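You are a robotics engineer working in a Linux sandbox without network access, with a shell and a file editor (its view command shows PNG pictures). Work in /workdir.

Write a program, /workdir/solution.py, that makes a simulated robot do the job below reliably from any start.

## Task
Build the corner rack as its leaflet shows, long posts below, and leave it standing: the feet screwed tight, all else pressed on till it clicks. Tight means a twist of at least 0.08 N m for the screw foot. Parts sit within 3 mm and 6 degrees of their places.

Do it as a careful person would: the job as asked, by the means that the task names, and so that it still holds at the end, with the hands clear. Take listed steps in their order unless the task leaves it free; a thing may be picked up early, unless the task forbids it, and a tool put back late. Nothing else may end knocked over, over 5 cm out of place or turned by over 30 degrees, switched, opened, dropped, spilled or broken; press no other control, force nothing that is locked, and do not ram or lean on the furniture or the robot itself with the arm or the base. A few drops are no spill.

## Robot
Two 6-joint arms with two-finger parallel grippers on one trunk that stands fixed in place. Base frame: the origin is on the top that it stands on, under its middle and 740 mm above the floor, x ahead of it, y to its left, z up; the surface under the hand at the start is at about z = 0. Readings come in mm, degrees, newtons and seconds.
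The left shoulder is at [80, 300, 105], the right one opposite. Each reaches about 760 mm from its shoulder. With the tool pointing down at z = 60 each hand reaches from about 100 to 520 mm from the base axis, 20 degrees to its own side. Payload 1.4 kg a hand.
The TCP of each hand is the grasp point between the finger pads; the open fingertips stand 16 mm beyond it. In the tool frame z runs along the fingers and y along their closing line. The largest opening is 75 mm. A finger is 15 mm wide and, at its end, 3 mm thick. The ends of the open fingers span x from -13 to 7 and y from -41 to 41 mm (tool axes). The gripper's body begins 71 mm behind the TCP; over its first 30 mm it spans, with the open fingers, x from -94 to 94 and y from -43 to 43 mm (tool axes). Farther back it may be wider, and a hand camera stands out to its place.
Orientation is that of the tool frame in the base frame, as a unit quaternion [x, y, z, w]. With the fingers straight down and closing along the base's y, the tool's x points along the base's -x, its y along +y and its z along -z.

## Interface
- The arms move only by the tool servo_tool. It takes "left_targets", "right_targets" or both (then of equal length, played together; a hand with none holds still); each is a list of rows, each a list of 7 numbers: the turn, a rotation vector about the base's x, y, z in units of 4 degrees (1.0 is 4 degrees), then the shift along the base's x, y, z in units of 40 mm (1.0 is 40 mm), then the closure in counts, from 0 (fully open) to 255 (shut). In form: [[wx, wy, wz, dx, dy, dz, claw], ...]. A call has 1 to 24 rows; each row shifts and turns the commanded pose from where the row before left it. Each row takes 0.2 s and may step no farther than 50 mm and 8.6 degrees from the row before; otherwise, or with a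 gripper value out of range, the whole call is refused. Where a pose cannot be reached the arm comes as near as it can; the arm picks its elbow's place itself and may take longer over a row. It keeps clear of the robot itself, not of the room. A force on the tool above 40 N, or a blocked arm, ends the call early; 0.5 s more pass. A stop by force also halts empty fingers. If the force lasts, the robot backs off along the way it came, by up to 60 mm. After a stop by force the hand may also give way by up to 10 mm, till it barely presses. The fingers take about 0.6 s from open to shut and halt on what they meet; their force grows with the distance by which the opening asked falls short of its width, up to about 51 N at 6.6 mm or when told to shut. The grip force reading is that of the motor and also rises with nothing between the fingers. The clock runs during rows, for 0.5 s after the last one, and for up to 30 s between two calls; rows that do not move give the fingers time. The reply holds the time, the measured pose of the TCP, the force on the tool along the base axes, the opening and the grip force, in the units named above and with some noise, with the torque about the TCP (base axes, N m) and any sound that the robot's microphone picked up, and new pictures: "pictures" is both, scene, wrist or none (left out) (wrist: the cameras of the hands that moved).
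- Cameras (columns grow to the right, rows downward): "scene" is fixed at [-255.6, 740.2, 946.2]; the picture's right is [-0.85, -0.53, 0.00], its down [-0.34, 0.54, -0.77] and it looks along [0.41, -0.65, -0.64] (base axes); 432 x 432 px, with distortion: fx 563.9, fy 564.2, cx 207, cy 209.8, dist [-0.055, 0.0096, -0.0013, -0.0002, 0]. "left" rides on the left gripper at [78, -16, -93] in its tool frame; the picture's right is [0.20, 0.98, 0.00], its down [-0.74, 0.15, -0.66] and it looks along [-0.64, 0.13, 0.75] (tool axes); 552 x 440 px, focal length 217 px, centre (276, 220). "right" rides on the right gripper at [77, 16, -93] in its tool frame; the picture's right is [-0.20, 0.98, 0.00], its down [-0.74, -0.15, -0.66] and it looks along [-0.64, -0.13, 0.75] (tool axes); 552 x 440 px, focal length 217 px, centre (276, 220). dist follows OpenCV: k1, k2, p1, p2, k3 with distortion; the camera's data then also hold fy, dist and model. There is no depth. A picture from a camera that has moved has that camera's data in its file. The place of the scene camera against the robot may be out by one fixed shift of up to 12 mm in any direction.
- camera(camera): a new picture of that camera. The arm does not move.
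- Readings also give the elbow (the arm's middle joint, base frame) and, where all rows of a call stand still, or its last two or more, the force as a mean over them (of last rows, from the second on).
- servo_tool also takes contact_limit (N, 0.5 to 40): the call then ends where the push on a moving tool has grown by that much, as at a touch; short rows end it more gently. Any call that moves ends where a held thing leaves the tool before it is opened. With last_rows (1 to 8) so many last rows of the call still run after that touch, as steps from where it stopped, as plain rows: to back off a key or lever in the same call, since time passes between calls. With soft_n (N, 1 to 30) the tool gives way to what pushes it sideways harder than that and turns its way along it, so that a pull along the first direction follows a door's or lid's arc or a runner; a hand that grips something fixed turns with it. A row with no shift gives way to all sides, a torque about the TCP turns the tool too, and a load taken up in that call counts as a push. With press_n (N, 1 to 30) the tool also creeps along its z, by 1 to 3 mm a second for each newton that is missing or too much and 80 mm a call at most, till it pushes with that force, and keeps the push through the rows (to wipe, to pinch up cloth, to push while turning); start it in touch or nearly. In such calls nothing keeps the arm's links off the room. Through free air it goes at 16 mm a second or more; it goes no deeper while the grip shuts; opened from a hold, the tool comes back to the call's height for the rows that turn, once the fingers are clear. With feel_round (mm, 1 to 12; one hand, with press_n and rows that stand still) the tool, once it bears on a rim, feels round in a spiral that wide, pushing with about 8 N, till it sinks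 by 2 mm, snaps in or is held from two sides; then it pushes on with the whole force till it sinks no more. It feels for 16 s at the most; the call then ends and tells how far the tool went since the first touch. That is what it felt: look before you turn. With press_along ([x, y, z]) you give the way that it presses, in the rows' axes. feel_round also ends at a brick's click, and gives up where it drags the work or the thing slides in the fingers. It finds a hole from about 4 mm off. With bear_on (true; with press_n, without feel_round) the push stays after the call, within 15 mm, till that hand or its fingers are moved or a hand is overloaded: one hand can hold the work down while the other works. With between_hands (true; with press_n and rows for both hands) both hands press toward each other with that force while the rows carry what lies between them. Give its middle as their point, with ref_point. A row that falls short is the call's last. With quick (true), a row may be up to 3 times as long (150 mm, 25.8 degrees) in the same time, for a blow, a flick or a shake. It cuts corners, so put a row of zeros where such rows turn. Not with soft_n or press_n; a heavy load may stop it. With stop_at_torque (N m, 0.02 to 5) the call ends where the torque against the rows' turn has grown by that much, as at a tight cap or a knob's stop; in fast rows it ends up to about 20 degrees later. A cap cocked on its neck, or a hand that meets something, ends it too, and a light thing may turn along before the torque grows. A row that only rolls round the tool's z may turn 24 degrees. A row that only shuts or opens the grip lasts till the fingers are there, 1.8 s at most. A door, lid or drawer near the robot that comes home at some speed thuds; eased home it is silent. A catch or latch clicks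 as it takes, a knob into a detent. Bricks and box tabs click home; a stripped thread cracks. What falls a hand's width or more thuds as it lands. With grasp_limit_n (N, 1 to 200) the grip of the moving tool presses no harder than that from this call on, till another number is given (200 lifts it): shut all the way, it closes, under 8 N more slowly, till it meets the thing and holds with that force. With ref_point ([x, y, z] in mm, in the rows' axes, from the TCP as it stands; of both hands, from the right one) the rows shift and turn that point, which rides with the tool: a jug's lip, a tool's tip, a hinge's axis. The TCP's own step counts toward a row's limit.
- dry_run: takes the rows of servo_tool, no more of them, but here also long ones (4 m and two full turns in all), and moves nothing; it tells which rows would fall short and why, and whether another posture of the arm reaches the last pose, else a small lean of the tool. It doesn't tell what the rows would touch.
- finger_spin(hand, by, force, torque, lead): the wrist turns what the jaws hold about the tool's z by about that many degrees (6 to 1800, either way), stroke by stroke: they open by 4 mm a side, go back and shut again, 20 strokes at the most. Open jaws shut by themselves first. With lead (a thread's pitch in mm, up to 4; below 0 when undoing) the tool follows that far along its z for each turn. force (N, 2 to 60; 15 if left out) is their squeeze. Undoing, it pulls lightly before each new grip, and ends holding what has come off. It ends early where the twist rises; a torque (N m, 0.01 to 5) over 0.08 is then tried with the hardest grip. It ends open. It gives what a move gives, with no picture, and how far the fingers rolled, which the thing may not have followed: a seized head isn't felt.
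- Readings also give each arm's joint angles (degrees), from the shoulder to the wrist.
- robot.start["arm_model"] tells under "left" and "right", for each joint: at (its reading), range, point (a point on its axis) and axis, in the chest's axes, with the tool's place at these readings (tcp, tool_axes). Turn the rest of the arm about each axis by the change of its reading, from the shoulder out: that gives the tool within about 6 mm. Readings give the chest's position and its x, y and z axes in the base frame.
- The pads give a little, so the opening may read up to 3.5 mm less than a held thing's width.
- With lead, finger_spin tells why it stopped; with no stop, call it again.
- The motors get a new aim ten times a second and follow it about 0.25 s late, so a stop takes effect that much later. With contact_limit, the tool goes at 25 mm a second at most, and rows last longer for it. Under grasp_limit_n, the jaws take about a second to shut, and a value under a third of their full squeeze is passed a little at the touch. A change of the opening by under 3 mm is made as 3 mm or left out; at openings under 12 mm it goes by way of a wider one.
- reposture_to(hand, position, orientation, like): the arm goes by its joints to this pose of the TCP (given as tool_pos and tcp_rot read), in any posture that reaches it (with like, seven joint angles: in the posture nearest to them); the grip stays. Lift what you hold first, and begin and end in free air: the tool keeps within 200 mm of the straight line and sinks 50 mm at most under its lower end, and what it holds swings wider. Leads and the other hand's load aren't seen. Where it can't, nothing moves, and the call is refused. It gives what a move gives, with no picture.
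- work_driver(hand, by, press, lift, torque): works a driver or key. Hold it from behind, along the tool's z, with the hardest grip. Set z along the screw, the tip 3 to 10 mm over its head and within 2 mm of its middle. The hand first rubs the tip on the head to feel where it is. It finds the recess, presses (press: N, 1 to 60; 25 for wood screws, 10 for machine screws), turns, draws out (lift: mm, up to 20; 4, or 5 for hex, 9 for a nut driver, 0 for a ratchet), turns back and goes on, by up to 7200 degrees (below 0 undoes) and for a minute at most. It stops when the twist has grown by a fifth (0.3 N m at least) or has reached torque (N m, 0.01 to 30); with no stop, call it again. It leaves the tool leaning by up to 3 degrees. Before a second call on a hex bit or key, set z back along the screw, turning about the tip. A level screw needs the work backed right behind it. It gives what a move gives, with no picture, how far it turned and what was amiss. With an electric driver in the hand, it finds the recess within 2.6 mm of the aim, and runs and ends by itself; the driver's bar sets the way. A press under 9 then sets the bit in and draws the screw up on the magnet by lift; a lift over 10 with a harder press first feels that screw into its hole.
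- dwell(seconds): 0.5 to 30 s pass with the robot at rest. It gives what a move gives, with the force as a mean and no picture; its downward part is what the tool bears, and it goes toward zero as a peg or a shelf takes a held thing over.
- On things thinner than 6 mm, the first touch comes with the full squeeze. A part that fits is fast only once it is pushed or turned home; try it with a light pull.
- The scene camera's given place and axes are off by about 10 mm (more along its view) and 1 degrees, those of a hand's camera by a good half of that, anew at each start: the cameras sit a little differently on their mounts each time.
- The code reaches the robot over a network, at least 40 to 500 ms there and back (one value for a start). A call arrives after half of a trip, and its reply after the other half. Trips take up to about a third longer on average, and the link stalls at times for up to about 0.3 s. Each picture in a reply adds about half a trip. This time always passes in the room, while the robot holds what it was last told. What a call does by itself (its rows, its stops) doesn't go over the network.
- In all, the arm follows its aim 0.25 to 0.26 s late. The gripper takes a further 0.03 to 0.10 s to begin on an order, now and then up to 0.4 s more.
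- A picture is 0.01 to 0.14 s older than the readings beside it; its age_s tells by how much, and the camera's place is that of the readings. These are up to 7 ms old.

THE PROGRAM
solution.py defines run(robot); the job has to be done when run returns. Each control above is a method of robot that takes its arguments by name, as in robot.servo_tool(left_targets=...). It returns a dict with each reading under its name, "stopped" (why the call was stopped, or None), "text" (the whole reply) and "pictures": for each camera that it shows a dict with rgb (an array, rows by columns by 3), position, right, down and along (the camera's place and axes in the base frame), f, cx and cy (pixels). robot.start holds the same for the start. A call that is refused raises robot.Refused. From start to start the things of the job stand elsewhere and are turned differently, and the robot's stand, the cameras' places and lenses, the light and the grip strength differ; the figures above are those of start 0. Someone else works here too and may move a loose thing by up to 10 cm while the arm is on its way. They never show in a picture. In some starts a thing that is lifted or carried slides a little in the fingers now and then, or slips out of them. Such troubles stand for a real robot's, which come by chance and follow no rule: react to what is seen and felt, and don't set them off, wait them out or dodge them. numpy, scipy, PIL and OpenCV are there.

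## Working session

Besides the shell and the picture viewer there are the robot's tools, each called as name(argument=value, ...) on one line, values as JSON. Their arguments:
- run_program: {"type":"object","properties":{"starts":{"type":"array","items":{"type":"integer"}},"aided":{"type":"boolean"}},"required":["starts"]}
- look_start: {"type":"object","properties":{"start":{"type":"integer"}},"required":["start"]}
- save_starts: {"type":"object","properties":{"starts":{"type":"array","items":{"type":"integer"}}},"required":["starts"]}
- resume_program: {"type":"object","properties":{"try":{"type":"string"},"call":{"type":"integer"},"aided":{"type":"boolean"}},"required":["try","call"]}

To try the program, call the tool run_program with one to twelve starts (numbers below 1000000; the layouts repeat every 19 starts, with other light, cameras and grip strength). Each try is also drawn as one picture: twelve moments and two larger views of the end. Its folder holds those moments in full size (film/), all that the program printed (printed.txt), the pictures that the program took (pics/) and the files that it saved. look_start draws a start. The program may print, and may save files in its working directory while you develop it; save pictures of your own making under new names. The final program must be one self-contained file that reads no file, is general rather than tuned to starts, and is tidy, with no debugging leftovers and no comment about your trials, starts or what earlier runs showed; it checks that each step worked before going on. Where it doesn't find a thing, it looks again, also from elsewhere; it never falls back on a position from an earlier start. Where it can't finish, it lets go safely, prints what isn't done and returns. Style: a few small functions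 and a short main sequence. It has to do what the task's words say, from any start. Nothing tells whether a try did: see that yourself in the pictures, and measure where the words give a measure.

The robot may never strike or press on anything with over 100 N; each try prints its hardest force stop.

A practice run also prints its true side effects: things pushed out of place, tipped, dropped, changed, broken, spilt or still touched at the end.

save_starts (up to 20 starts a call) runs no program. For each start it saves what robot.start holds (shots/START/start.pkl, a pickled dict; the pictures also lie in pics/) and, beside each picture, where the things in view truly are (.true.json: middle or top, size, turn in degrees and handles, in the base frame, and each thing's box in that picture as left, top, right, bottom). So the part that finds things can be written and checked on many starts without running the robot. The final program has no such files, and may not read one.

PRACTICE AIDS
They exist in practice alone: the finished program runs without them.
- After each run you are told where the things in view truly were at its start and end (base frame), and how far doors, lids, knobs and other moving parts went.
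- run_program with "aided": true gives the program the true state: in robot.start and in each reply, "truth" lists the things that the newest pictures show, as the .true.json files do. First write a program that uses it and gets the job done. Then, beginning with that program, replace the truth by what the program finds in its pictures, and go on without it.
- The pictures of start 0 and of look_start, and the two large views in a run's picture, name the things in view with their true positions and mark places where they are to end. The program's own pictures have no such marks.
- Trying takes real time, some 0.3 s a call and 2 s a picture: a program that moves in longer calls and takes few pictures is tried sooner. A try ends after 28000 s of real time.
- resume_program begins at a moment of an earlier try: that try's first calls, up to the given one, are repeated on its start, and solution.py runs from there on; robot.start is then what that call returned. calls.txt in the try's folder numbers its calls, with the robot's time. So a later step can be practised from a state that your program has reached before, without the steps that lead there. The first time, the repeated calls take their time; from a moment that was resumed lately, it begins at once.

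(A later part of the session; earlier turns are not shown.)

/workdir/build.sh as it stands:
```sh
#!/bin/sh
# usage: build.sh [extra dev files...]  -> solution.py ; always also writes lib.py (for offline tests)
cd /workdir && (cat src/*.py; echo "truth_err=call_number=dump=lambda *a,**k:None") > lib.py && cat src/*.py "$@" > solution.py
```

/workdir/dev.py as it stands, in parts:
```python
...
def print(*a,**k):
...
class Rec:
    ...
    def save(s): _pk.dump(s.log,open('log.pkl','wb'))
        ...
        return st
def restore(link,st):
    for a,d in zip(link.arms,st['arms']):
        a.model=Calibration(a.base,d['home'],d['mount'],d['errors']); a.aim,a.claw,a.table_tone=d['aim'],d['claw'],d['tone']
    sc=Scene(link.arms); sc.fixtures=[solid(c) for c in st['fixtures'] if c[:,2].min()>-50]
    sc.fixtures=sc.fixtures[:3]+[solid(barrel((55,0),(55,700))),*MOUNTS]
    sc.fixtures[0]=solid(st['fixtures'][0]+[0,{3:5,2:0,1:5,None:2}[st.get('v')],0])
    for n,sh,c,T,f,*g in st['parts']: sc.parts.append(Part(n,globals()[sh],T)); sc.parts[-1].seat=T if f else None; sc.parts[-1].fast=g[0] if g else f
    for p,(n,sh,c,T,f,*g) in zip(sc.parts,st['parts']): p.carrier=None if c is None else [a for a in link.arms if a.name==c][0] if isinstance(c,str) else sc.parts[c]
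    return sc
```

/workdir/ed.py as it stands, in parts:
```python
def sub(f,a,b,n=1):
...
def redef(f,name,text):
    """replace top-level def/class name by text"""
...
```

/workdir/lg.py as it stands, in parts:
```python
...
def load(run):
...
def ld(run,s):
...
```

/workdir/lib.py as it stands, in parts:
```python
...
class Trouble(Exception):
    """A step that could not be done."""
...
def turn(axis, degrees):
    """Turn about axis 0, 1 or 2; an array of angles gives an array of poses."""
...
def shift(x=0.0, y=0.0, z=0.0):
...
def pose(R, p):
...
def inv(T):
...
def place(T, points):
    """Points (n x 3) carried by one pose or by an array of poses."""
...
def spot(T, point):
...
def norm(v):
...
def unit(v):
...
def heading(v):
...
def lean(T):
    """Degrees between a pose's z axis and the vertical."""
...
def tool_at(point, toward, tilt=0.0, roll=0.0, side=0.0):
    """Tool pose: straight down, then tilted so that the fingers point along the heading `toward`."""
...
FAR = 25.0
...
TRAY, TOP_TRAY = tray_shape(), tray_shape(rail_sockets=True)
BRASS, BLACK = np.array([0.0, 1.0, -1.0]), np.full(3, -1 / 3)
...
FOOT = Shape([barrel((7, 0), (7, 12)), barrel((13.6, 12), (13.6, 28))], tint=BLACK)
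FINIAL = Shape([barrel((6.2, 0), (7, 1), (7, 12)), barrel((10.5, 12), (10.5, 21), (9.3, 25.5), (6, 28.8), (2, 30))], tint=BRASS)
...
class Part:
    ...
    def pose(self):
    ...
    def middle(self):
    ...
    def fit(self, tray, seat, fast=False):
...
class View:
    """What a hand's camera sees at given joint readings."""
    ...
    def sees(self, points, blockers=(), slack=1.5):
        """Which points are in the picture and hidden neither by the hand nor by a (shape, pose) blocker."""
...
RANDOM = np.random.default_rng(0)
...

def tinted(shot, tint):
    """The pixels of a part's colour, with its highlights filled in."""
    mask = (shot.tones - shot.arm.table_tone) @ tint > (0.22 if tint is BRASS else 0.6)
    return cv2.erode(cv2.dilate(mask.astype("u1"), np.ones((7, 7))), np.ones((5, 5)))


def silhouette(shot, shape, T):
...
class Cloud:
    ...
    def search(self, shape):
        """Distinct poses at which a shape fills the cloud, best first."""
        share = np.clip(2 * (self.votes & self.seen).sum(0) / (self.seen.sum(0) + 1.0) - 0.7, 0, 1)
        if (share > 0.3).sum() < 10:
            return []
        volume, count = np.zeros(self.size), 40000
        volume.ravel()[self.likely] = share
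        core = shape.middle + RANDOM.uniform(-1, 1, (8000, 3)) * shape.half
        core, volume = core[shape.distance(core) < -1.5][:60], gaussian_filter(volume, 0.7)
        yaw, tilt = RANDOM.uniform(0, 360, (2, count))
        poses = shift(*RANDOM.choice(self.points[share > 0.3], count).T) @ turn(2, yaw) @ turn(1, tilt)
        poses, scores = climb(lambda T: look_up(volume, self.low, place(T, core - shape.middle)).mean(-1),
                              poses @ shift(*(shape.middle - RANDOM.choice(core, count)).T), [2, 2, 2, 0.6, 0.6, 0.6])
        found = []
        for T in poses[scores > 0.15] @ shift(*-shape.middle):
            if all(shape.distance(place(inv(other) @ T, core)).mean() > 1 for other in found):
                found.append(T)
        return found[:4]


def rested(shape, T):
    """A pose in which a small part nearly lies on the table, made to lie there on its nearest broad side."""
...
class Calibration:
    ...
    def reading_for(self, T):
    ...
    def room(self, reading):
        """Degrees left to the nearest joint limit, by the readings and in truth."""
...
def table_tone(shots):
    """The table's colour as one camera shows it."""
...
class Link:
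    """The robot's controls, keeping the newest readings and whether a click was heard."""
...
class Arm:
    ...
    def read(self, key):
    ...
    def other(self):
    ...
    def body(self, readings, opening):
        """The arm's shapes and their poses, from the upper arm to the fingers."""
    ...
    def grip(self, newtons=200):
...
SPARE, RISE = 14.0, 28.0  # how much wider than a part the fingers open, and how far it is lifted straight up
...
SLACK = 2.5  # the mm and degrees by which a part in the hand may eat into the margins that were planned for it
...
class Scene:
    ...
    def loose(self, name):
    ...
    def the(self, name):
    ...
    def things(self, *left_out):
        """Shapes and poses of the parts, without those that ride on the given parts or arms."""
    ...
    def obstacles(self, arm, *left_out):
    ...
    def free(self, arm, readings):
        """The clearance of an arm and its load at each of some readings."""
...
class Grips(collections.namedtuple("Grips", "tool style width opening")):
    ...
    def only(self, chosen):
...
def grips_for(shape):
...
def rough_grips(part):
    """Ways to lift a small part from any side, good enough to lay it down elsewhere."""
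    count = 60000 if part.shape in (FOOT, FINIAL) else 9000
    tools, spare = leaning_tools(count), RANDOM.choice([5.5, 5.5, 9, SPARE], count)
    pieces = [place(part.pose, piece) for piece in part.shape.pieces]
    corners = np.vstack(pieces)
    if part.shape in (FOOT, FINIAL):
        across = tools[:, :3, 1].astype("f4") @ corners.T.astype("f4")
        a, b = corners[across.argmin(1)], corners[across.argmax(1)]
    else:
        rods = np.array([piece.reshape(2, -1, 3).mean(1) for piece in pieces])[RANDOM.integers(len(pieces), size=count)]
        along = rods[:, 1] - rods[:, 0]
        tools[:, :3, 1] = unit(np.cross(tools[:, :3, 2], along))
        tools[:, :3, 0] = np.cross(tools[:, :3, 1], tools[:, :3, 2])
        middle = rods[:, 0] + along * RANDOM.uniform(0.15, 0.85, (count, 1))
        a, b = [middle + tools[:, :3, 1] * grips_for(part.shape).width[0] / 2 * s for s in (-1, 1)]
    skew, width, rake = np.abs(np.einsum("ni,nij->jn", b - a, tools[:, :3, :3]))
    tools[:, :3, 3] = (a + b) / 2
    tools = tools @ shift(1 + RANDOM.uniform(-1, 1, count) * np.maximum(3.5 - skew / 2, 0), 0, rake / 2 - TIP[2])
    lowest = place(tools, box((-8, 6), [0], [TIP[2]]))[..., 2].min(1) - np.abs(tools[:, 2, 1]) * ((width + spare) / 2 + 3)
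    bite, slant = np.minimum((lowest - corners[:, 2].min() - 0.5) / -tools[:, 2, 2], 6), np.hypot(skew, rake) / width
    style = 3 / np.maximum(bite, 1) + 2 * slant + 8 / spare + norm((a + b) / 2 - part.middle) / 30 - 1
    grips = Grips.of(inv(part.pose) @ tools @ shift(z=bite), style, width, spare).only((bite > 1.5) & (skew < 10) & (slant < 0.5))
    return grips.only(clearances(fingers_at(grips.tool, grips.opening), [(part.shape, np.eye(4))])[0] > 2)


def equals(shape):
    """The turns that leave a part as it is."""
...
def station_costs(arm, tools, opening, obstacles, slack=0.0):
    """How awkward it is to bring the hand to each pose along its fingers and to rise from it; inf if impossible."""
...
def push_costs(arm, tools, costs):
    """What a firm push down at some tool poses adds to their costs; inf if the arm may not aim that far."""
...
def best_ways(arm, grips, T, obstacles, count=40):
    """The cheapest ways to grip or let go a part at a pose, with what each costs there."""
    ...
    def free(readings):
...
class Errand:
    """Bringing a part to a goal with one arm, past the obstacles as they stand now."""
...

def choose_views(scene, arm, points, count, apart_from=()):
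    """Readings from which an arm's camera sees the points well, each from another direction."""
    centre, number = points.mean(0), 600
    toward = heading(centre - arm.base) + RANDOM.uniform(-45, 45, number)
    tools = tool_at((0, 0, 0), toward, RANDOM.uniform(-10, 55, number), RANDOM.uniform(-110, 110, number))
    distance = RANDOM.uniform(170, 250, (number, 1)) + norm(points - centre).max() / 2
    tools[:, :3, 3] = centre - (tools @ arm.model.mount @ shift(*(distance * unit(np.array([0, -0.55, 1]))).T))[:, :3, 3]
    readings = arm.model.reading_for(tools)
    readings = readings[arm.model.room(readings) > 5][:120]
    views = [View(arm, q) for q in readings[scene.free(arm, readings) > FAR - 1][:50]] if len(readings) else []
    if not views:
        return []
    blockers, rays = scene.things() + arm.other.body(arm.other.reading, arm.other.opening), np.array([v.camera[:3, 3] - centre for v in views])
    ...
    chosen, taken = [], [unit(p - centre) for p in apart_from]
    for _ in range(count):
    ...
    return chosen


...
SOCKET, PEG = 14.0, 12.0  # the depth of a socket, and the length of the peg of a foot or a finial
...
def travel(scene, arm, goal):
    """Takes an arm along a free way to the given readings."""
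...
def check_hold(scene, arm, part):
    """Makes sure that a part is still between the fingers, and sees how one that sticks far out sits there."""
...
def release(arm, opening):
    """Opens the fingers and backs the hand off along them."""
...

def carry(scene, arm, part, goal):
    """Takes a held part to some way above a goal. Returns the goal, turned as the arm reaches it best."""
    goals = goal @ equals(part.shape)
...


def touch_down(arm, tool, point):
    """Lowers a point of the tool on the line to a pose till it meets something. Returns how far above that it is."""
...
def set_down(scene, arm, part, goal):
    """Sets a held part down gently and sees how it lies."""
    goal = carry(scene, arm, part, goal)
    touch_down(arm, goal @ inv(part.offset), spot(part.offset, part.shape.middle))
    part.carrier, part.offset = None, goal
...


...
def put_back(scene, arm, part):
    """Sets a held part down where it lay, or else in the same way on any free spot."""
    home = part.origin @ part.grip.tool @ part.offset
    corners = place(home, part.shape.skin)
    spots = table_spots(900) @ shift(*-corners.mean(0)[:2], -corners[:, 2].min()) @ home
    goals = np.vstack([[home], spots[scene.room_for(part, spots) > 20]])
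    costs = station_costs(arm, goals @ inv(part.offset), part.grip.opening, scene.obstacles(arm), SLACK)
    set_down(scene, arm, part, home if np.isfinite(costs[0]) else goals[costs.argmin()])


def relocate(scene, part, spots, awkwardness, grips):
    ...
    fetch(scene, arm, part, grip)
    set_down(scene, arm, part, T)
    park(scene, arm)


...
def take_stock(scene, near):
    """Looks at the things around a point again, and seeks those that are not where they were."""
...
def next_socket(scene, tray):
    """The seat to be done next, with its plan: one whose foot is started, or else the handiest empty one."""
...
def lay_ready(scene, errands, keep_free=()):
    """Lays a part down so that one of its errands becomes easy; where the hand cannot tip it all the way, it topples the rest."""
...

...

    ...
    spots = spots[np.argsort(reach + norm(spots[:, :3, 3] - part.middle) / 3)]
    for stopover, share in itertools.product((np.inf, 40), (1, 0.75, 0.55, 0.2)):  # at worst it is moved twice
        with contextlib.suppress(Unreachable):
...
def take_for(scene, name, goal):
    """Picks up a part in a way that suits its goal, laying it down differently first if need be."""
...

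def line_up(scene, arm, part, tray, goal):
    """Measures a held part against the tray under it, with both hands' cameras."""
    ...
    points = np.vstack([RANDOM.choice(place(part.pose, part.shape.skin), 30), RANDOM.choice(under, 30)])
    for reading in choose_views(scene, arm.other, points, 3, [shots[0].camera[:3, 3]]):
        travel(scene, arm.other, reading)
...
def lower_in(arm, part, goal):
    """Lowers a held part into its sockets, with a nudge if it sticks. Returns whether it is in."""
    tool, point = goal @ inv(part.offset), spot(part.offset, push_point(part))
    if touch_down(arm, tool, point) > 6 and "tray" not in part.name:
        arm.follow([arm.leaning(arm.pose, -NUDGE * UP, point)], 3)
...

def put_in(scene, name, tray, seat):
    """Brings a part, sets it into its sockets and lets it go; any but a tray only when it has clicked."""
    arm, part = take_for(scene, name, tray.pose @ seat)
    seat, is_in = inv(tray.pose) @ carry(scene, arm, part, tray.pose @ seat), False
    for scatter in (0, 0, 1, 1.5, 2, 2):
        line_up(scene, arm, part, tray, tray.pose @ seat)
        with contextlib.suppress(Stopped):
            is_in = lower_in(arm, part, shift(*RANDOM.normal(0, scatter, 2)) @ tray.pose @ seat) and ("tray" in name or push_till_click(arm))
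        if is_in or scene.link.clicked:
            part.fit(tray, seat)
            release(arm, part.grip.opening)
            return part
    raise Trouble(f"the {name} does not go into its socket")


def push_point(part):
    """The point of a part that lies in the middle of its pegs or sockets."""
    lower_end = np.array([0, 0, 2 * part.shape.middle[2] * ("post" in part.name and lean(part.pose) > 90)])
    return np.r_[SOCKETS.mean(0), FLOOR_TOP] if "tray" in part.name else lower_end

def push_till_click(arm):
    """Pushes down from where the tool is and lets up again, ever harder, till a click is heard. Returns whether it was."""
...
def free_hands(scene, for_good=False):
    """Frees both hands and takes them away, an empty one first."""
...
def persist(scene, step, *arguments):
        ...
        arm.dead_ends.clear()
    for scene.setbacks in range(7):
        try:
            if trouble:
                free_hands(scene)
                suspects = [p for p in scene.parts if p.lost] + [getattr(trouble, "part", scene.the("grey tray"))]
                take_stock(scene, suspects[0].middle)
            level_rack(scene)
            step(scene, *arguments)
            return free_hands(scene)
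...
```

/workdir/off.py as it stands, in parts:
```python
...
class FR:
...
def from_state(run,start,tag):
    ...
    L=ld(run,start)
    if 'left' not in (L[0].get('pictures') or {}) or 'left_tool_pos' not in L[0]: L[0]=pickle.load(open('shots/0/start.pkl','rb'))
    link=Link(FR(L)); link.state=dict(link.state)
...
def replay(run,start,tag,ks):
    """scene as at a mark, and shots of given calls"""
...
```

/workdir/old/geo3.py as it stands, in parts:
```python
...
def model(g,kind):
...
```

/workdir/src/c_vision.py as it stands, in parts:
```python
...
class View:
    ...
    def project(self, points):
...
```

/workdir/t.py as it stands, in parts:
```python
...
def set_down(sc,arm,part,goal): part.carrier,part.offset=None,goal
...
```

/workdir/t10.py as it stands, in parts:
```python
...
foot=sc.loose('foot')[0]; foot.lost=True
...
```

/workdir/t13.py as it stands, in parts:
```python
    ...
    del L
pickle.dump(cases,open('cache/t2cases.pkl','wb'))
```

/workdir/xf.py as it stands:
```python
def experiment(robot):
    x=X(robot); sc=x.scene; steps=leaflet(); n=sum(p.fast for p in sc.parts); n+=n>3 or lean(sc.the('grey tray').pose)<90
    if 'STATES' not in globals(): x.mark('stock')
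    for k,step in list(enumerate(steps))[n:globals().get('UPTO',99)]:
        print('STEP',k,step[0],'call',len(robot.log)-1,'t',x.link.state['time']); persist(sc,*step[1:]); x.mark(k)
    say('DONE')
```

```bash
cd /workdir && cat > t14.py <<'E'
from off import *
import lib
src=open('dev.py').read(); ns=dict(vars(lib)); exec(src[src.index('def restore'):],ns)
S0=pickle.load(open('shots/0/start.pkl','rb'))
def views(scene, arm, points, number, tilts, dist, side=0, spread=45):
    centre = points.mean(0)
    toward = heading(centre - arm.base) + RANDOM.uniform(-spread, spread, number)
    tools = tool_at((0, 0, 0), toward, RANDOM.uniform(*tilts, number), RANDOM.uniform(-110, 110, number))
    distance = RANDOM.uniform(*dist, (number, 1)) + norm(points - centre).max() / 2
    tools[:, :3, 3] = centre - (tools @ arm.model.mount @ shift(*(distance * unit(np.array([0, -0.55, 1]))).T))[:, :3, 3]
    readings = arm.model.reading_for(tools)
    ok=arm.model.room(readings) > 5; n=ok.sum()
    readings = readings[ok][:120]
    vs = [View(arm, q) for q in readings[scene.free(arm, readings) > FAR - 1][:50]] if len(readings) else []
    blockers= scene.things() + arm.other.body(arm.other.reading, arm.other.opening)
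    if not vs: return n,0
    rays=np.array([v.camera[:3, 3] - centre for v in vs]); see=np.array([v.sees(points, blockers).mean() for v in vs])
    w=see* unit(rays)[:, 2].clip(0.3, 0.7) ** 0.5 / norm(rays); b=w.argmax()
    return n,len(vs),'see %.2f d %.0f el %.0f'%(see[b],norm(rays[b]),np.degrees(np.arcsin(unit(rays[b])[2])))
for run,start,x,st in pickle.load(open('cache/t2cases.pkl','rb')):
    link=Link(FR([S0])); link.state=st
    sc=ns['restore'](link,x['state']); arm=[a for a in link.arms if a.name==x['arm']][0]
    part,tray=sc.parts[x['part']],sc.parts[x['tray']]
    goal=shift(z=-RISE)@part.pose
    under=np.vstack([place(p.pose, p.shape.skin) for p in sc.parts if p.root is tray.root])
    under = under[np.argsort(part.shape.distance(place(inv(goal), under), 99))[:600]]
    points = np.vstack([RANDOM.choice(place(part.pose, part.shape.skin), 30), RANDOM.choice(under, 30)])
    print(run,start,part.name,arm.name[0],part.middle.round(),*[views(sc,arm.other,points,*a) for a in ((600,(-10,55),(170,250)),(1500,(-10,90),(170,250)),(1500,(-10,90),(170,320)))])
E
python3 t14.py
```

```text
50 101 white tray l [275. -58. 247.] (np.int64(21), 0) (np.int64(118), 9, 'see 0.47 d 259 el 1') (np.int64(60), 5, 'see 0.38 d 258 el 7')
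50 109 white tray r [ 419. -137.  245.] (np.int64(48), 6, 'see 0.35 d 276 el 24') (np.int64(592), 29, 'see 0.47 d 276 el 1') (np.int64(521), 50, 'see 0.48 d 276 el 3')
50 109 guard rail r [ 363. -136.  274.] (np.int64(31), 1, 'see 0.43 d 245 el 38') (np.int64(541), 31, 'see 0.50 d 276 el 25') (np.int64(452), 47, 'see 0.55 d 231 el 10')
50 110 guard rail r [ 322. -136.  274.] (np.int64(38), 0) (np.int64(473), 37, 'see 0.42 d 229 el 7') (np.int64(393), 50, 'see 0.43 d 236 el 14')
50 76 pink tray r [279. -96. 170.] (np.int64(155), 0) (np.int64(704), 16, 'see 0.37 d 261 el -5') (np.int64(555), 19, 'see 0.35 d 258 el 19')
50 76 white tray l [277. -97. 246.] (np.int64(15), 0) (np.int64(58), 4, 'see 0.43 d 251 el 8') (np.int64(39), 2, 'see 0.30 d 253 el 9')
50 77 finial l [ 261. -161.  266.] (np.int64(3), 1, 'see 0.35 d 245 el 25') (np.int64(17), 4, 'see 0.37 d 232 el 22') (np.int64(13), 2, 'see 0.33 d 245 el 21')
50 80 white tray l [273. -86. 244.] (np.int64(22), 0) (np.int64(92), 1, 'see 0.13 d 256 el 24') (np.int64(46), 1, 'see 0.15 d 251 el 26')
50 80 finial l [184. -49. 266.] (np.int64(8), 0) (np.int64(52), 5, 'see 0.28 d 210 el 36') (np.int64(35), 2, 'see 0.28 d 225 el 39')
50 80 finial l [186. -47. 263.] (np.int64(19), 0) (np.int64(81), 11, 'see 0.45 d 204 el 33') (np.int64(29), 5, 'see 0.42 d 219 el 45')
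50 81 guard rail r [ 363. -122.  274.] (np.int64(42), 0) (np.int64(531), 15, 'see 0.58 d 274 el -10') (np.int64(505), 17, 'see 0.50 d 253 el 9')
51 105 white tray l [358. -19. 242.] (np.int64(74), 0) (np.int64(542), 11, 'see 0.50 d 293 el 1') (np.int64(400), 13, 'see 0.42 d 257 el 3')
51 106 long post r [ 514. -135.  110.] (np.int64(135), 5, 'see 0.37 d 296 el 32') (np.int64(708), 13, 'see 0.35 d 272 el 46') (np.int64(699), 23, 'see 0.37 d 277 el 28')
51 113 white tray l [297. -77. 243.] (np.int64(26), 0) (np.int64(179), 5, 'see 0.43 d 245 el -3') (np.int64(90), 3, 'see 0.27 d 241 el 4')
51 99 white tray l [279. -77. 247.] (np.int64(35), 0) (np.int64(129), 4, 'see 0.53 d 253 el 1') (np.int64(78), 3, 'see 0.53 d 246 el 1')
53 114 pink tray l [ 300. -120.  165.] (np.int64(104), 1, 'see 0.22 d 304 el 35') (np.int64(233), 0) (np.int64(132), 0)
53 114 white tray l [ 299. -117.  250.] (np.int64(32), 0) (np.int64(132), 4, 'see 0.32 d 253 el 6') (np.int64(64), 1, 'see 0.25 d 284 el 7')
53 114 finial l [ 284. -179.  266.] (np.int64(8), 1, 'see 0.27 d 223 el 31') (np.int64(30), 12, 'see 0.30 d 232 el 32') (np.int64(8), 2, 'see 0.20 d 214 el 30')
53 115 finial l [ 259. -161.  266.] (np.int64(7), 0) (np.int64(19), 2, 'see 0.37 d 222 el 11') (np.int64(10), 1, 'see 0.37 d 215 el 11')
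53 117 pink tray r [ 317. -141.  167.] (np.int64(158), 1, 'see 0.22 d 271 el 42') (np.int64(685), 21, 'see 0.52 d 252 el -1') (np.int64(604), 35, 'see 0.52 d 263 el 0')
53 119 finial r [415. -43. 265.] (np.int64(64), 0) (np.int64(609), 24, 'see 0.43 d 216 el -6') (np.int64(553), 39, 'see 0.45 d 232 el -3')
53 119 guard rail r [ 367. -124.  272.] (np.int64(35), 0) (np.int64(516), 34, 'see 0.48 d 245 el 21') (np.int64(478), 41, 'see 0.53 d 249 el 21')
53 119 guard rail r [ 367. -124.  273.] (np.int64(25), 0) (np.int64(512), 17, 'see 0.50 d 242 el 4') (np.int64(420), 39, 'see 0.48 d 268 el 1')
53 120 white tray l [273. -65. 244.] (np.int64(46), 0) (np.int64(201), 10, 'see 0.47 d 263 el 2') (np.int64(130), 8, 'see 0.40 d 254 el 0')
53 120 finial l [187. -26. 268.] (np.int64(16), 2, 'see 0.50 d 218 el 37') (np.int64(133), 25, 'see 0.47 d 222 el 42') (np.int64(84), 22, 'see 0.47 d 220 el 34')
53 120 finial l [189. -22. 265.] (np.int64(30), 2, 'see 0.27 d 211 el 53') (np.int64(180), 12, 'see 0.27 d 212 el 44') (np.int64(88), 15, 'see 0.28 d 224 el 33')
53 123 guard rail r [322. -59. 271.] (np.int64(50), 0) (np.int64(501), 26, 'see 0.43 d 226 el 6') (np.int64(338), 40, 'see 0.45 d 226 el 19')
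```

```bash
cd /workdir && cat ed.py; python3 - <<'E'
from ed import *
sub('k','''    """Lowers a held part into its sockets, with a nudge if it sticks. Returns whether it is in."""''','''    """Lowers a held part into its sockets, with a nudge if it sticks once past their rims. Returns whether it is in."""''')
sub('k','''    if touch_down(arm, tool, point) > 6 and "tray" not in part.name:''','''    if 6 < touch_down(arm, tool, point) < PEG - 1.7 and "tray" not in part.name:''')
sub('k','''def line_up(scene, arm, part, tray, goal):''','''def line_up(scene, arm, part, tray, goal, most_tilt):''')
sub('k','''choose_views(scene, arm.other, points, 3, [shots[0].camera[:3, 3]])''','''choose_views(scene, arm.other, points, 3, [shots[0].camera[:3, 3]], most_tilt)''')
sub('g','''def choose_views(scene, arm, points, count, apart_from=()):''','''def choose_views(scene, arm, points, count, apart_from=(), most_tilt=55):''')
sub('g','''points.mean(0), 600''','''points.mean(0), 600 * (1 + most_tilt // 60)''')
sub('g','''RANDOM.uniform(-10, 55, number)''','''RANDOM.uniform(-10, most_tilt, number)''')
redef('k','put_in','''def put_in(scene, name, tray, seat):
    """Brings a part, sets it into its sockets and lets it go; any but a tray only when it has clicked."""
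    arm, part = take_for(scene, name, tray.pose @ seat)
    goals, is_in = handiest(scene, arm, part, tray.pose @ seat), False
    if not goals:
        raise Trouble(f"the {name} cannot be put in its place as it is held")
    seat = inv(tray.pose) @ goals[0]
    carry(scene, arm, part, goals[0])
    for attempt, scatter in enumerate((0, 0, 1, 1.5, 2, 2)):
        line_up(scene, arm, part, tray, tray.pose @ seat, 90 if attempt % 2 else 55)
        with contextlib.suppress(Stopped):
            is_in = lower_in(arm, part, shift(*RANDOM.normal(0, scatter, 2)) @ tray.pose @ seat) and ("tray" in name or push_till_click(arm))
        if is_in or scene.link.clicked:
            part.fit(tray, seat)
            release(arm, part.grip.opening)
            return part
        check_hold(scene, arm, part)
    raise Trouble(f"the {name} does not go into its socket")
''')
redef('h_sk','carry','''def placing_costs(scene, arm, part, goals):
    """How awkward it is to bring a held part to each of some goals, and to push on it there."""
    tools = goals @ inv(part.offset)
    costs = station_costs(arm, shift(z=4) @ tools, part.grip.width, scene.obstacles(arm), SLACK)
    return costs + np.minimum(push_costs(arm, tools, costs), 20) * (part.shape.tint is BRASS)


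def handiest(scene, arm, part, goal):
    """The turns of a goal that are alike for a held part and within reach, best first."""
    goals = goal @ equals(part.shape)
    costs = placing_costs(scene, arm, part, goals)
    return list(goals[np.argsort(costs)[:np.isfinite(costs).sum()]])


def askew(part, goal):
    """Where a part that has shifted in the fingers comes to be if the hand goes as it was planned for a goal, but no lower."""
    moved = goal @ part.grip.tool @ part.offset
    planned, actual = [place(T, part.shape.skin)[:, 2].min() for T in (goal, moved)]
    return shift(z=max(planned - actual, 0)) @ moved


def carry(scene, arm, part, goal):
    """Takes a held part to some way above a goal."""
    hovers = arm.model.reading_for(shift(z=RISE + np.linspace(0, part.shape.reach / 4, 6)) @ goal @ inv(part.offset))
    travel(scene, arm, hovers[np.flatnonzero(arm.model.room(hovers) > 2.5).max(initial=0)])
    check_hold(scene, arm, part)
''')
sub('h_sk','''    goal = carry(scene, arm, part, goal)
    touch_down''','''    carry(scene, arm, part, goal)
    touch_down''')
sub('h_sk','''    home = part.origin @ part.grip.tool @ part.offset
''','''    home = askew(part, part.origin)
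''')
sub('h_sk','''    costs = station_costs(arm, goals @ inv(part.offset), part.grip.opening, scene.obstacles(arm), SLACK)
''','''    costs = placing_costs(scene, arm, part, goals)
''')
sub('h_sk','''    set_down(scene, arm, part, T)
''','''    set_down(scene, arm, part, [*handiest(scene, arm, part, T), askew(part, T)][0])
''')
E
cat src/j_flip.py; python3 v.py 53 120 14 | head -40
```

```text
def sub(f,a,b,n=1):
    f=f if '.' in f else [__import__('glob').glob('src/%s*.py'%f)][0][0]
    s=open(f).read(); assert a in s,(f,a); open(f,'w').write(s.replace(a,b,n))
def redef(f,name,text):
    """replace top-level def/class name by text"""
    import re,glob
    f=glob.glob('src/%s*.py'%f)[0]; s=open(f).read()
    m=re.search(r'^(@.*\n)*(def|class) %s\b'%name,s,re.M); assert m,name
    e=re.search(r'\n\n\n(?=\S)',s[m.end():]); end=m.end()+e.start()+1 if e else len(s)
    new=s[:m.start()]+text.strip('\n')+'\n'+s[end:] if text.strip() else s[:m.start()].rstrip('\n')+'\n'+s[end:]
    open(f,'w').write(new)
def remeth(f,name,text):
    import re,glob
    f=glob.glob('src/%s*.py'%f)[0]; s=open(f).read()
    m=re.search(r'^(    @.*\n)*    def %s\b'%name,s,re.M); assert m,name
    e=re.search(r'\n\n(?=    [@d]|\n)',s[m.end():]); end=m.end()+e.start()+1 if e else len(s)
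    open(f,'w').write(s[:m.start()]+text.strip('\n')+'\n'+s[end:])


# ---------------------------------------------------------------- turning the grey tray over

FOOT_HEIGHT = 16.0


def plan_handover(scene, tray, site):
    """A pose in the air, on edge, at which the right hand can give the tray by a foot and the left take it by its wall."""
    (left, right), count = scene.arms, 150
    obstacles = scene.things(tray) + scene.fixtures + [TABLE]
    gives, takes = best_ways(right, foot_grips(scene), tray.pose, obstacles, 60), best_ways(left, grips_for(TRAY), site, obstacles)
    x, y, z, toward, tilt, spin = RANDOM.uniform([230, -70, 150, 55, 60, 0], [380, 70, 240, 125, 110, 360], (count, 6)).T
    poses = shift(x, y, z) @ turn(2, toward) @ turn(1, tilt) @ turn(2, spin) @ shift(*-TRAY.middle)
    poses = poses[scene.room_for(tray, poses) > FAR - 1]
    levers = (spot(poses, TRAY.middle)[:, None] - (poses[:, None] @ gives.tool)[..., :3, 3])
    unscrewing = np.abs((np.cross(levers, UP) * poses[:, None, :3, 2]).sum(-1))
    giving = grip_costs(right, gives, poses, obstacles) + gives.style + unscrewing / 15 + (levers[..., 2] > 0) * 9
    taking = grip_costs(left, takes, poses, obstacles) + takes.style
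    costs = giving[:, :, None] + taking[:, None, :]
    for index in np.argsort(costs, axis=None)[:min(400, np.isfinite(costs).sum())]:
        k, give, take = np.unravel_index(index, costs.shape)
        giver = right.body(right.model.reading_for(poses[k] @ gives.tool[give]), gives.opening[give])
        taker = left.body(left.model.reading_for(poses[k] @ takes.tool[take] @ shift(z=[0, -BACK])), takes.opening[take])
        if clearances(taker, giver).min() > FAR - 1:
            print("   handover", costs.min(), costs[k, give, take], spot(poses[k], TRAY.middle), poses[k][:3, 2], unscrewing[k, give])  # DEV
            return poses[k], gives.only(give), takes.only(take)
    raise Trouble("the hands find no way to turn the grey tray over")


def turn_over(scene, tray, site):
    """Passes the grey tray from hand to hand and stands it on its feet."""
    left, right = scene.arms
    in_air, give, take = plan_handover(scene, tray, site)
    fetch(scene, right, tray, give)
    travel(scene, right, right.model.reading_for(in_air @ give.tool))
    check_hold(scene, right, tray)
    right.settle(in_air @ inv(tray.offset), 3)
    grasp(scene, left, tray, take)
    tray.origin, tray.carrier, tray.offset = site, left, inv(take.tool)
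    release(right, give.opening)
    park(scene, right)
    set_down(scene, left, tray, site)
STEP 14 finial call 959 t 2138.4
 relocate finial right [510.6 -93.9 10.4] [409.9 -148.7 10.4] [12.4 17. 24.5 13. 11.3 11.8 12.8 10.5 15.7 11.7]
 gripped finial at 29.6 of 31.1 [0. 0.1 0.2 -0.6 0.4 0.7]
 down -7.0 [0.3 -0.7 0.1 3. 1.9 -0.7] [0.6, 0.5, 4.0]
== finial right [410.4 -148.3 10.4] 5.9 tilt 80
 measure finial q0.90 h57 [0.3 0.2 -0.5 -1.9 0.9 0. ] err -1,3,-1
 gripped finial at 19.2 of 21.0 [-0.1 -0.3 0.2 0.7 -0.1 0.7]
 together finial [(0, r, 0.81, 26, -1,4,1), (0, l, 0.61, 22, -1,0,1), (1, r, 0.83, 97, -1,7,-1), (1, l, 0.3, 168, 3,4,5)]
 [0. 1.3 0.1 -1.1 -0. -0.5 -0.3 0.2 -2.6 -2.9 -1.6 0.2 0. 0. 0. 0. 0. 0. ] 1.0
 down 5.0 [0.7 -1.3 0. 0.4 0.8 12.6] [1.3, -0.4, 3.3]
 nudge [0.1 -0.5 -0.5 1.1 0.7 10.1] [-0.3, 0.4, 8.1]
 together finial [(0, r, 0.91, 31, 0,4,1), (0, l, 0.77, 24, -2,-3,-5), (1, r, 0.88, 147, -1,-1,-0), (1, l, 0.64, 401, -2,-1,-1)]
 [-0.2 0.8 0.2 1.9 0.2 -2.2 1.2 -0.1 0.5 -0.2 -7.3 0.5 -0.8 -0.1 -1.4 -1. -1.6 -1.2] 7.2
 down -7.0 [0.6 -1.6 0.1 0.1 0.2 0.3] [0.0, 1.0, 2.9]
 push 18 True [-0.3 0.7 -0.2 -0.8 0.7 -1.1] [-0.2, 1.0, 0.1] 13.9
STEP 15 guard rail call 1040 t 2349.2
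 relocate guard rail right [510.6 -378.1 3.6] [408.7 -150. 3.8] [50.9 48.6 48.5 48.3 48.9]
 gripped guard rail at 5.7 of 6.4 [0.3 -0. 0. -0.4 0.1 -1.7]
 measure guard rail q0.87 h197 [2.7 4. 0.2 -1.2 1.2 1.1] err -0,0,1
 measure guard rail q0.59 h130 [-4.4 -1.8 -0.8 0.3 -1.9 -1.5] err -1,-0,-1
 down -7.0 [0.1 -0.2 0.1 1.4 0.9 -2.1] [0.5, 0.9, 2.9]
 measure guard rail q0.63 h162 [1.4 -2.9 4.4 -1.4 4.2 -0.3] err -2,2,0
 relocate guard rail left [407.3 -145.8 3.6] [193.3 165.7 3.8] [15.2 13.3 15.7]
 measure guard rail q0.64 h165 [1.7 0.5 -3.8 1.1 -4.1 -0.5] err -1,-2,1
 gripped guard rail at 5.5 of 6.4 [0. -0.2 -0.1 -0.5 0.8 1.3]
 measure guard rail q0.64 h169 [3.9 1.5 -1.9 -0.6 1.1 0.2] err 2,-4,1
the guard rail cannot be put in its place as it is held; trying again
 measure guard rail q0.52 h141 [-0.7 -0.3 -0.8 -0.2 0.1 -0.2] err 2,-3,1
 down -7.0 [-0. -0.2 0.1 -0.2 -0.1 -1.3] [-1.5, 0.8, 1.2]
 seek: lost [] 9
 relocate guard rail left [405.4 -145.6 3.6] [181.3 162.4 3.8] [17.2 14.1]
 measure guard rail q0.61 h164 [1. 0.7 -0.7 2.1 -4. -0.3] err -0,-3,1
 gripped guard rail at 6.9 of 6.4 [0.4 0.5 -0. -1.5 1.5 0.3]
 measure guard rail q0.72 h194 [15.4 5.3 -3. -1.3 1.7 -1.6] err 3,-5,0
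the guard rail cannot be put in its place as it is held; trying again
the guard rail cannot be put in its place as it is held; trying again
the guard rail cannot be put in its place as it is held; trying again
the guard rail cannot be put in its place as it is held; trying again
the guard rail cannot be put in its place as it is held; trying again
the guard rail cannot be put in its place as it is held; trying again
```

```bash
cd /workdir && ./build.sh dev.py xf.py && time python3 t10.py
```

```text
[450, 452, 455, 458, 460, 462, 465, 467, 469, 472, 474, 476, 479, 481, 483, 486]
[ 83.  177.8  48.4]
0.555205047318612 176
None
real	0m16.612s
user	0m25.946s
sys	0m0.579s
```

View /workdir/o.png

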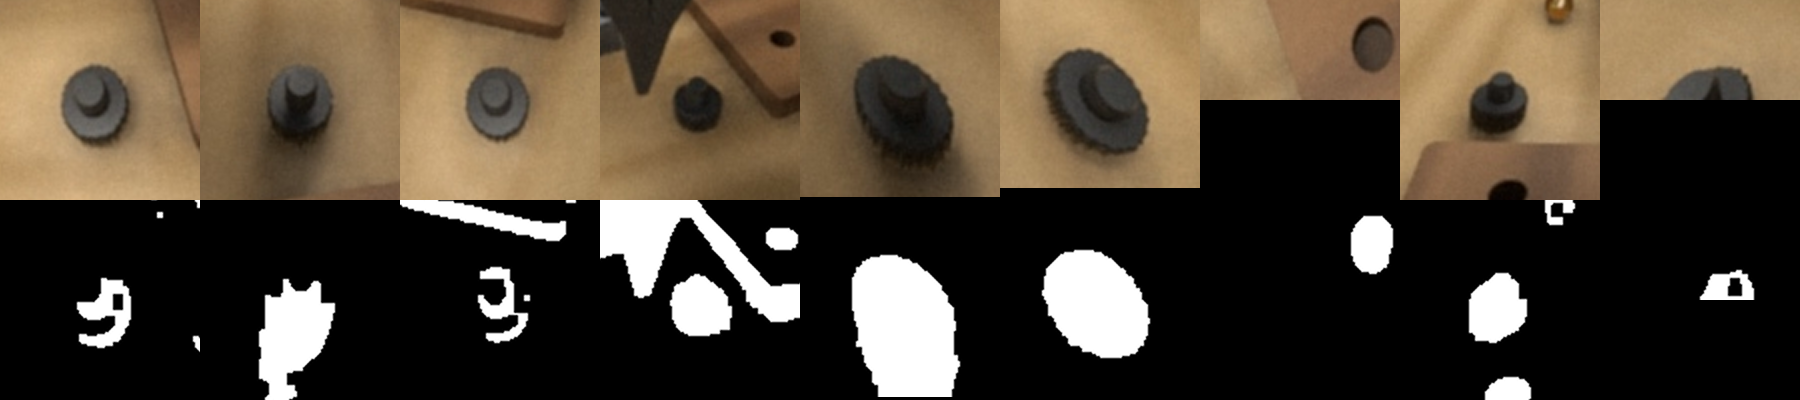

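```bash
cd /workdir && grep -n "tones\|def table_tone" -A2 src/c_vision.py | head -50; cat > t15.py <<'E'
from off import *
from PIL import Image
L=ld(53,122)
ks=[k for k in range(447,492) if L[k]['call']=='camera']
sc,shots,L=replay(53,122,1,ks[:9])
rows=[]
for s in [shots[i] for i in (0,1,3,4)]:
    d=s.tones-s.arm.table_tone
    dark,grey=d@BLACK,-(d@BRASS)
    m=lambda a:np.repeat((np.clip(a,0,1)*255).astype('u1')[...,None],3,2)
    rows.append(np.hstack([s.rgb,m(dark/1.5),m(grey/0.5),m(np.minimum(dark/0.3,grey/0.2)>1)])[::-1])
    c=s.project(np.array([[219,-193,14.]]))[0].astype(int); w=d[c[1]-8:c[1]+8,c[0]-8:c[0]+8].reshape(-1,3)
    print(np.percentile(w@BLACK,[5,50,95]).round(2).tolist(),np.percentile(-w@BRASS,[5,50,95]).round(2).tolist(),s.arm.table_tone.round(2).tolist())
Image.fromarray(np.vstack(rows)).resize((1400,1116)).save('o.png')
E
python3 t15.py
```

```text
55:        self.rgb, self.tones = rgb, np.log(cv2.GaussianBlur(rgb.astype("f4"), (0, 0), 0.5) + 12)
56-
57-
--
86:    tones = sample(shot.tones, at[:, None] + offsets[:, None] * normals[:, None])
87:    change, offsets = tones[:, :-4] - tones[:, 4:], offsets[2:-2]
88-    change = norm(change) if tint is None else change @ tint
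89-    best, height = change.argmax(1), change.max(1)
--
148:    darker = (np.log(cv2.medianBlur(shot.rgb, 25).astype("f4") + 12) - shot.tones).max(2) > 0.22
149-    _, _, stats, centres = cv2.connectedComponentsWithStats(darker.astype("u1"), connectivity=4)
150-    w, h, area = stats[:, 2:].T
--
191:    red, green, blue = np.median(sample(shot.tones, shot.project(floor)), axis=0) - shot.arm.table_tone
192-    return "pink" if red - 2 * green + blue > 0.22 else "grey" if green < 0.2 else "white"
193-
[0.3, 0.52, 1.17] [0.12, 0.23, 0.25] [5.139999866485596, 4.980000019073486, 4.690000057220459]
[0.43, 1.21, 1.58] [0.07, 0.19, 0.27] [5.139999866485596, 4.980000019073486, 4.690000057220459]
[1.04, 1.24, 1.46] [0.02, 0.19, 0.27] [5.139999866485596, 4.980000019073486, 4.690000057220459]
[0.89, 1.36, 1.64] [0.06, 0.14, 0.26] [5.139999866485596, 4.980000019073486, 4.690000057220459]
```

View /workdir/o.png

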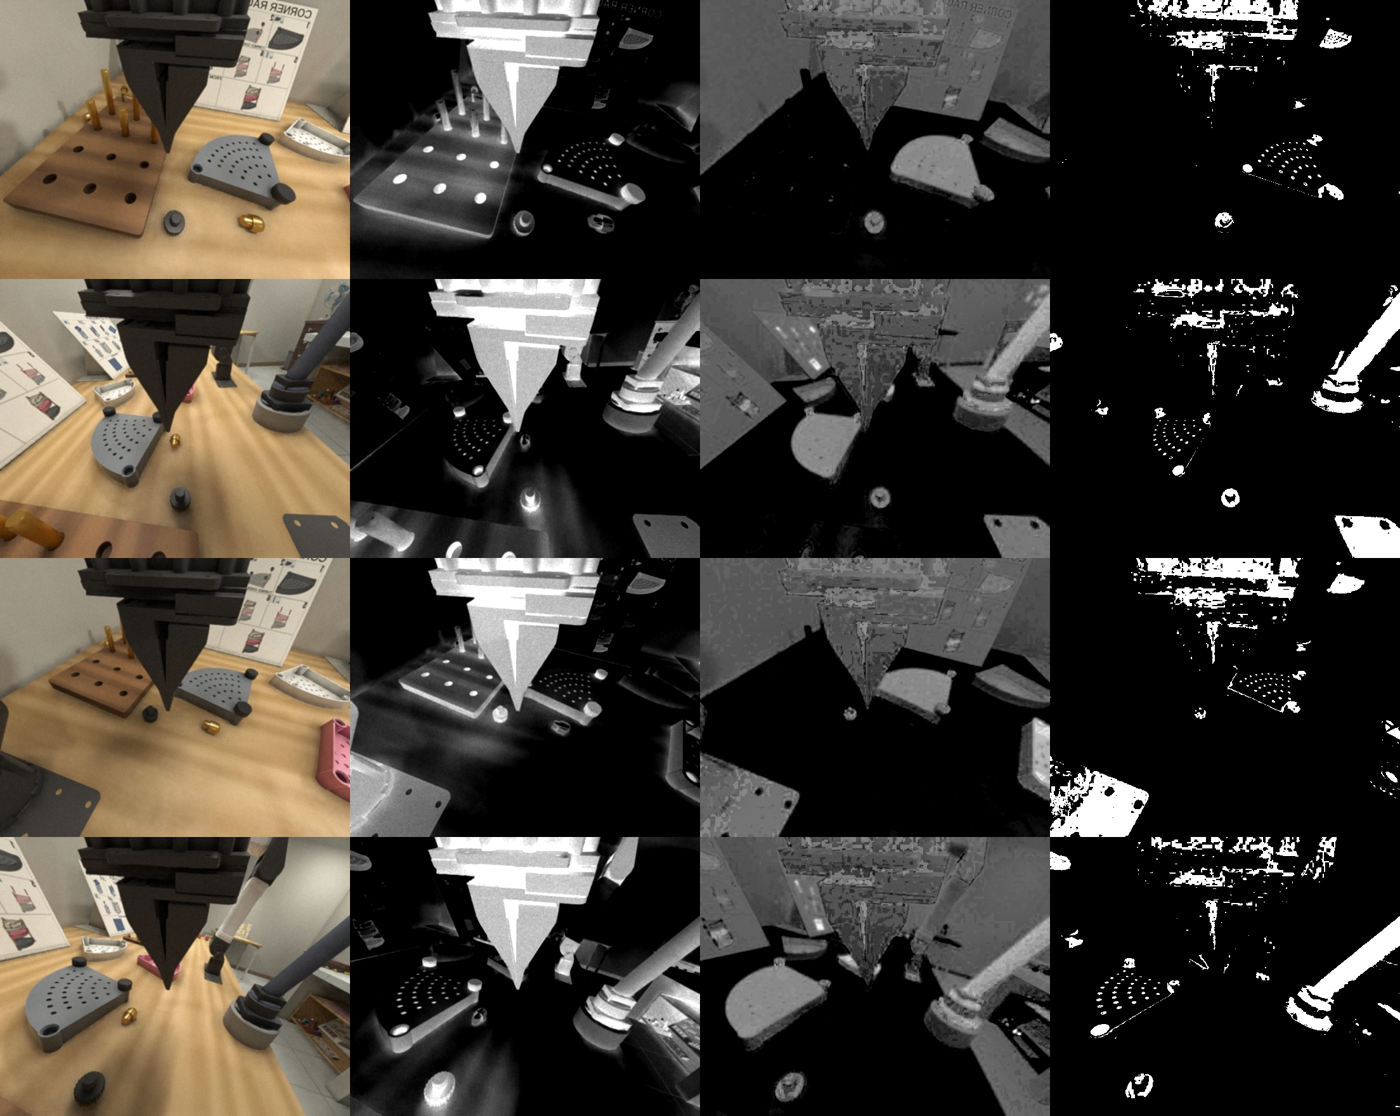

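```bash
cd /workdir && python3 - <<'E'
from ed import *
redef('d','tinted','''def tinted(shot, tint):
    """The pixels of a part's colour, with its highlights filled in. Unlike a shadow, a black part is greyer than the table."""
    tones = shot.tones - shot.arm.table_tone
    mask = tones @ BRASS > 0.22 if tint is BRASS else (tones @ BLACK > 0.27) & (tones @ BRASS < -0.08)
    return cv2.erode(cv2.dilate(mask.astype("u1"), np.ones((7, 7))), np.ones((5, 5)))
''')
sub('d','''        core, volume = core[shape.distance(core) < -1.5][:60], gaussian_filter(volume, 0.7)
''','''        core, volume = core[shape.distance(core) < -1.5][:60], gaussian_filter(volume, 0.7)
        volume -= 2 * gaussian_filter(volume, 6) if shape is FOOT else 0  # a wide dark patch is no foot
''')
sub('g','''    if part.shape in (FOOT, FINIAL):
        across =''','''    if part.shape is FINIAL:
        across =''')
sub('g','''count = 60000 if part.shape in (FOOT, FINIAL) else 9000''','''count = 60000 if part.shape is FINIAL else 9000''')
sub('g','''        rods = np.array([piece.reshape(2, -1, 3).mean(1) for piece in pieces])[RANDOM.integers(len(pieces), size=count)]
        along = rods[:, 1] - rods[:, 0]
''','''        ends = np.array([piece.reshape(2, -1, 3) for piece in pieces])[RANDOM.integers(len(pieces), size=count)]
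        rods = ends.mean(2)
        along = rods[:, 1] - rods[:, 0]
        radii = norm(np.cross(ends[:, 0] - rods[:, :1], unit(along)[:, None])).max(1, keepdims=True)
''')
sub('g','''tools[:, :3, 1] * grips_for(part.shape).width[0] / 2 * s''','''tools[:, :3, 1] * radii * s''')
sub('k','''(1, 0.75, 0.55, 0.2)''','''(1, 0.87, 0.75, 0.55, 0.42, 0.2)''')
sub('l','''    for scene.setbacks in range(7):''','''    for scene.setbacks in [*range(7), *range(1, 5)]:''')
sub('l','''                free_hands(scene)
                suspects = [p for p in scene.parts if p.lost] + [getattr(trouble, "part", scene.the("grey tray"))]
                take_stock(scene, suspects[0].middle)
''','''                free_hands(scene)
                suspect = getattr(trouble, "part", scene.the("grey tray"))
                suspect.lost |= suspect.carrier is None and suspect.shape.tint is not None
                take_stock(scene, next((p for p in scene.parts if p.lost), suspect).middle)
''')
E
grep -n "def barrel" -A6 src/*.py; ./build.sh dev.py xf.py && time python3 t10.py; cat >> t10.py <<'E'
E
cat > t16.py <<'E'
from off import *
import lib,sys
sc,arms,L=from_state(53,122,1)
tray=sc.the('grey tray'); foot=sc.loose('foot')[0]
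for name,T in (('head',shift(219,-193,28)@turn(0,180)),('side',rested(FOOT,shift(219,-193,13.6)@turn(2,40)@turn(1,90)@shift(*-FOOT.middle))),('side2',rested(FOOT,shift(230,-10,13.6)@turn(2,200)@turn(1,90)@shift(*-FOOT.middle)))):
    foot.carrier=None; foot.offset=T; foot.seat=None
    g=rough_grips(foot); print(name,len(g.tool),np.unique(g.width.round(1)),[len(best_ways(a,g,T,sc.obstacles(a,foot),900).tool) for a in arms])
    def fetch(scene,arm,part,grip): print('   fetch',arm.name,round(grip.width,1),grip.opening,round(180-lean(part.pose@grip.tool))); part.grip=grip; part.origin=part.pose; part.carrier=arm; part.offset=inv(grip.tool)
    def set_down(scene,arm,part,goal): print('   set',round(lean(goal)),spot(goal,FOOT.middle),round(180-lean(goal@part.grip.tool))); part.carrier=None; part.offset=goal
    lib.fetch,lib.set_down,lib.park=fetch,set_down,lambda *a:0
    upright = grips_for(FOOT).only(lean(grips_for(FOOT).tool) > 179)
    t=time.time(); seat=next_socket(sc,tray)[0]
    lay_ready(sc,[Errand(sc,arms[1],foot,tray.pose@seat,upright)],[(TRAY,tray.pose)]); print(round(time.time()-t))
E
python3 t16.py
```

```text
src/b_shapes.py:13:def barrel(*profile, centre=(0, 0)):
src/b_shapes.py-14-    """Corners of a round piece, from (radius, z) pairs."""
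src/b_shapes.py-15-    return np.vstack([arc(r, z, np.arange(0, 360, 12), centre) for r, z in profile])
src/b_shapes.py-16-
src/b_shapes.py-17-
src/b_shapes.py-18-def box(xs, ys, zs):
src/b_shapes.py-19-    return np.array(list(itertools.product(xs, ys, zs)), float)
[450, 452, 455, 458, 460, 462, 465, 467, 469, 472, 474, 476, 479, 481, 483, 486]
[ 217.7 -193.8   10.4]
[557.1   8.2  35.3]
[556.4   1.2  32.9]
[ 286.7 -160.2   36.1]
0.555205047318612 176
(0.5205047318611987, 165, array([ 219.3, -192.5,   13.5]))
head 3394 [14.  27.2] [534, 900]
   relocate foot right [ 219. -193.   14.] [158.  -46.2  16.6] [ 4.9  4.1 16.7  7.9  7.4]
   fetch right 14.0 27.99999999999552 43
   set 104 [158.  -46.2  16.6] 33
9
side 3594 [14.  27.2] [398, 0]
   relocate foot left [ 219.  -193.    13.5] [130.4 -36.3  15.6] [ 6.4  8.1 14.3]
   fetch left 27.2 41.19999999999433 33
   set 23 [130.4 -36.3  15.6] 35
9
side2 3487 [14.  27.2] [8, 12]
   relocate foot right [230.  -10.   13.5] [138.2 -60.2  14. ] [ 8.3  8.7  9.7 10.2  9.5]
   fetch right 27.2 41.19999999999341 47
   set 0 [138.2 -60.2  14. ] 43
8
real	0m17.286s
user	0m25.418s
sys	0m0.678s
```

```bash
cd /workdir && cat xf.py st.py state.py | cut -c1-200 | head -50; python3 st.py 53:122:1 53:119:14 53:120:14 && ./build.sh dev.py state.py xf.py
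```

```text
def experiment(robot):
    x=X(robot); sc=x.scene; steps=leaflet(); n=sum(p.fast for p in sc.parts); n+=n>3 or lean(sc.the('grey tray').pose)<90
    if 'STATES' not in globals(): x.mark('stock')
    for k,step in list(enumerate(steps))[n:globals().get('UPTO',99)]:
        print('STEP',k,step[0],'call',len(robot.log)-1,'t',x.link.state['time']); persist(sc,*step[1:]); x.mark(k)
    say('DONE')
# usage: st.py run:start:tag ...  -> state.py (embedded states for resume_program, chosen by the robot's time)
import sys,base64,pickle,re
S=[]
for a in sys.argv[1:]:
    run,start,tag=a.split(':'); d=f'runs/{int(run):03d}_start{start}'
    st=pickle.load(open(f'{d}/state_{tag}.pkl','rb')); k=int(re.search(r'MARK %s call (\d+)'%tag,open(d+'/log.txt').read())[1])
    L=pickle.load(open(d+'/log.pkl','rb')); st['time']=next(L[j]['time'] for j in range(k,-1,-1) if 'time' in L[j]); S.append(st)
    lines=[l for l in open(d+'/calls.txt')]; n=[l for l in lines if re.match(r'\s*\d+',l)]
    print(d,'call',k+len(n)-(len(L)-1),'time',st['time'])
open('state.py','w').write("import base64\nSTATES=_pk.loads(base64.b64decode(%r))\n"%base64.b64encode(pickle.dumps(S)))
import base64
STATES=_pk.loads(base64.b64decode(b'gASVwyYAAAAAAABdlH2UKIwBdpRLAowEYXJtc5RdlCh9lCiMBGhvbWWUjBZudW1weS5fY29yZS5tdWx0aWFycmF5lIwMX3JlY29uc3RydWN0lJOUjAVudW1weZSMB25kYXJyYXmUk5RLAIWUQwFilIeUUpQoSwFLBoWU
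runs/053_start122 call 362 time 760.0
runs/053_start119 call 990 time 2051.2
runs/053_start120 call 1040 time 2349.2
```

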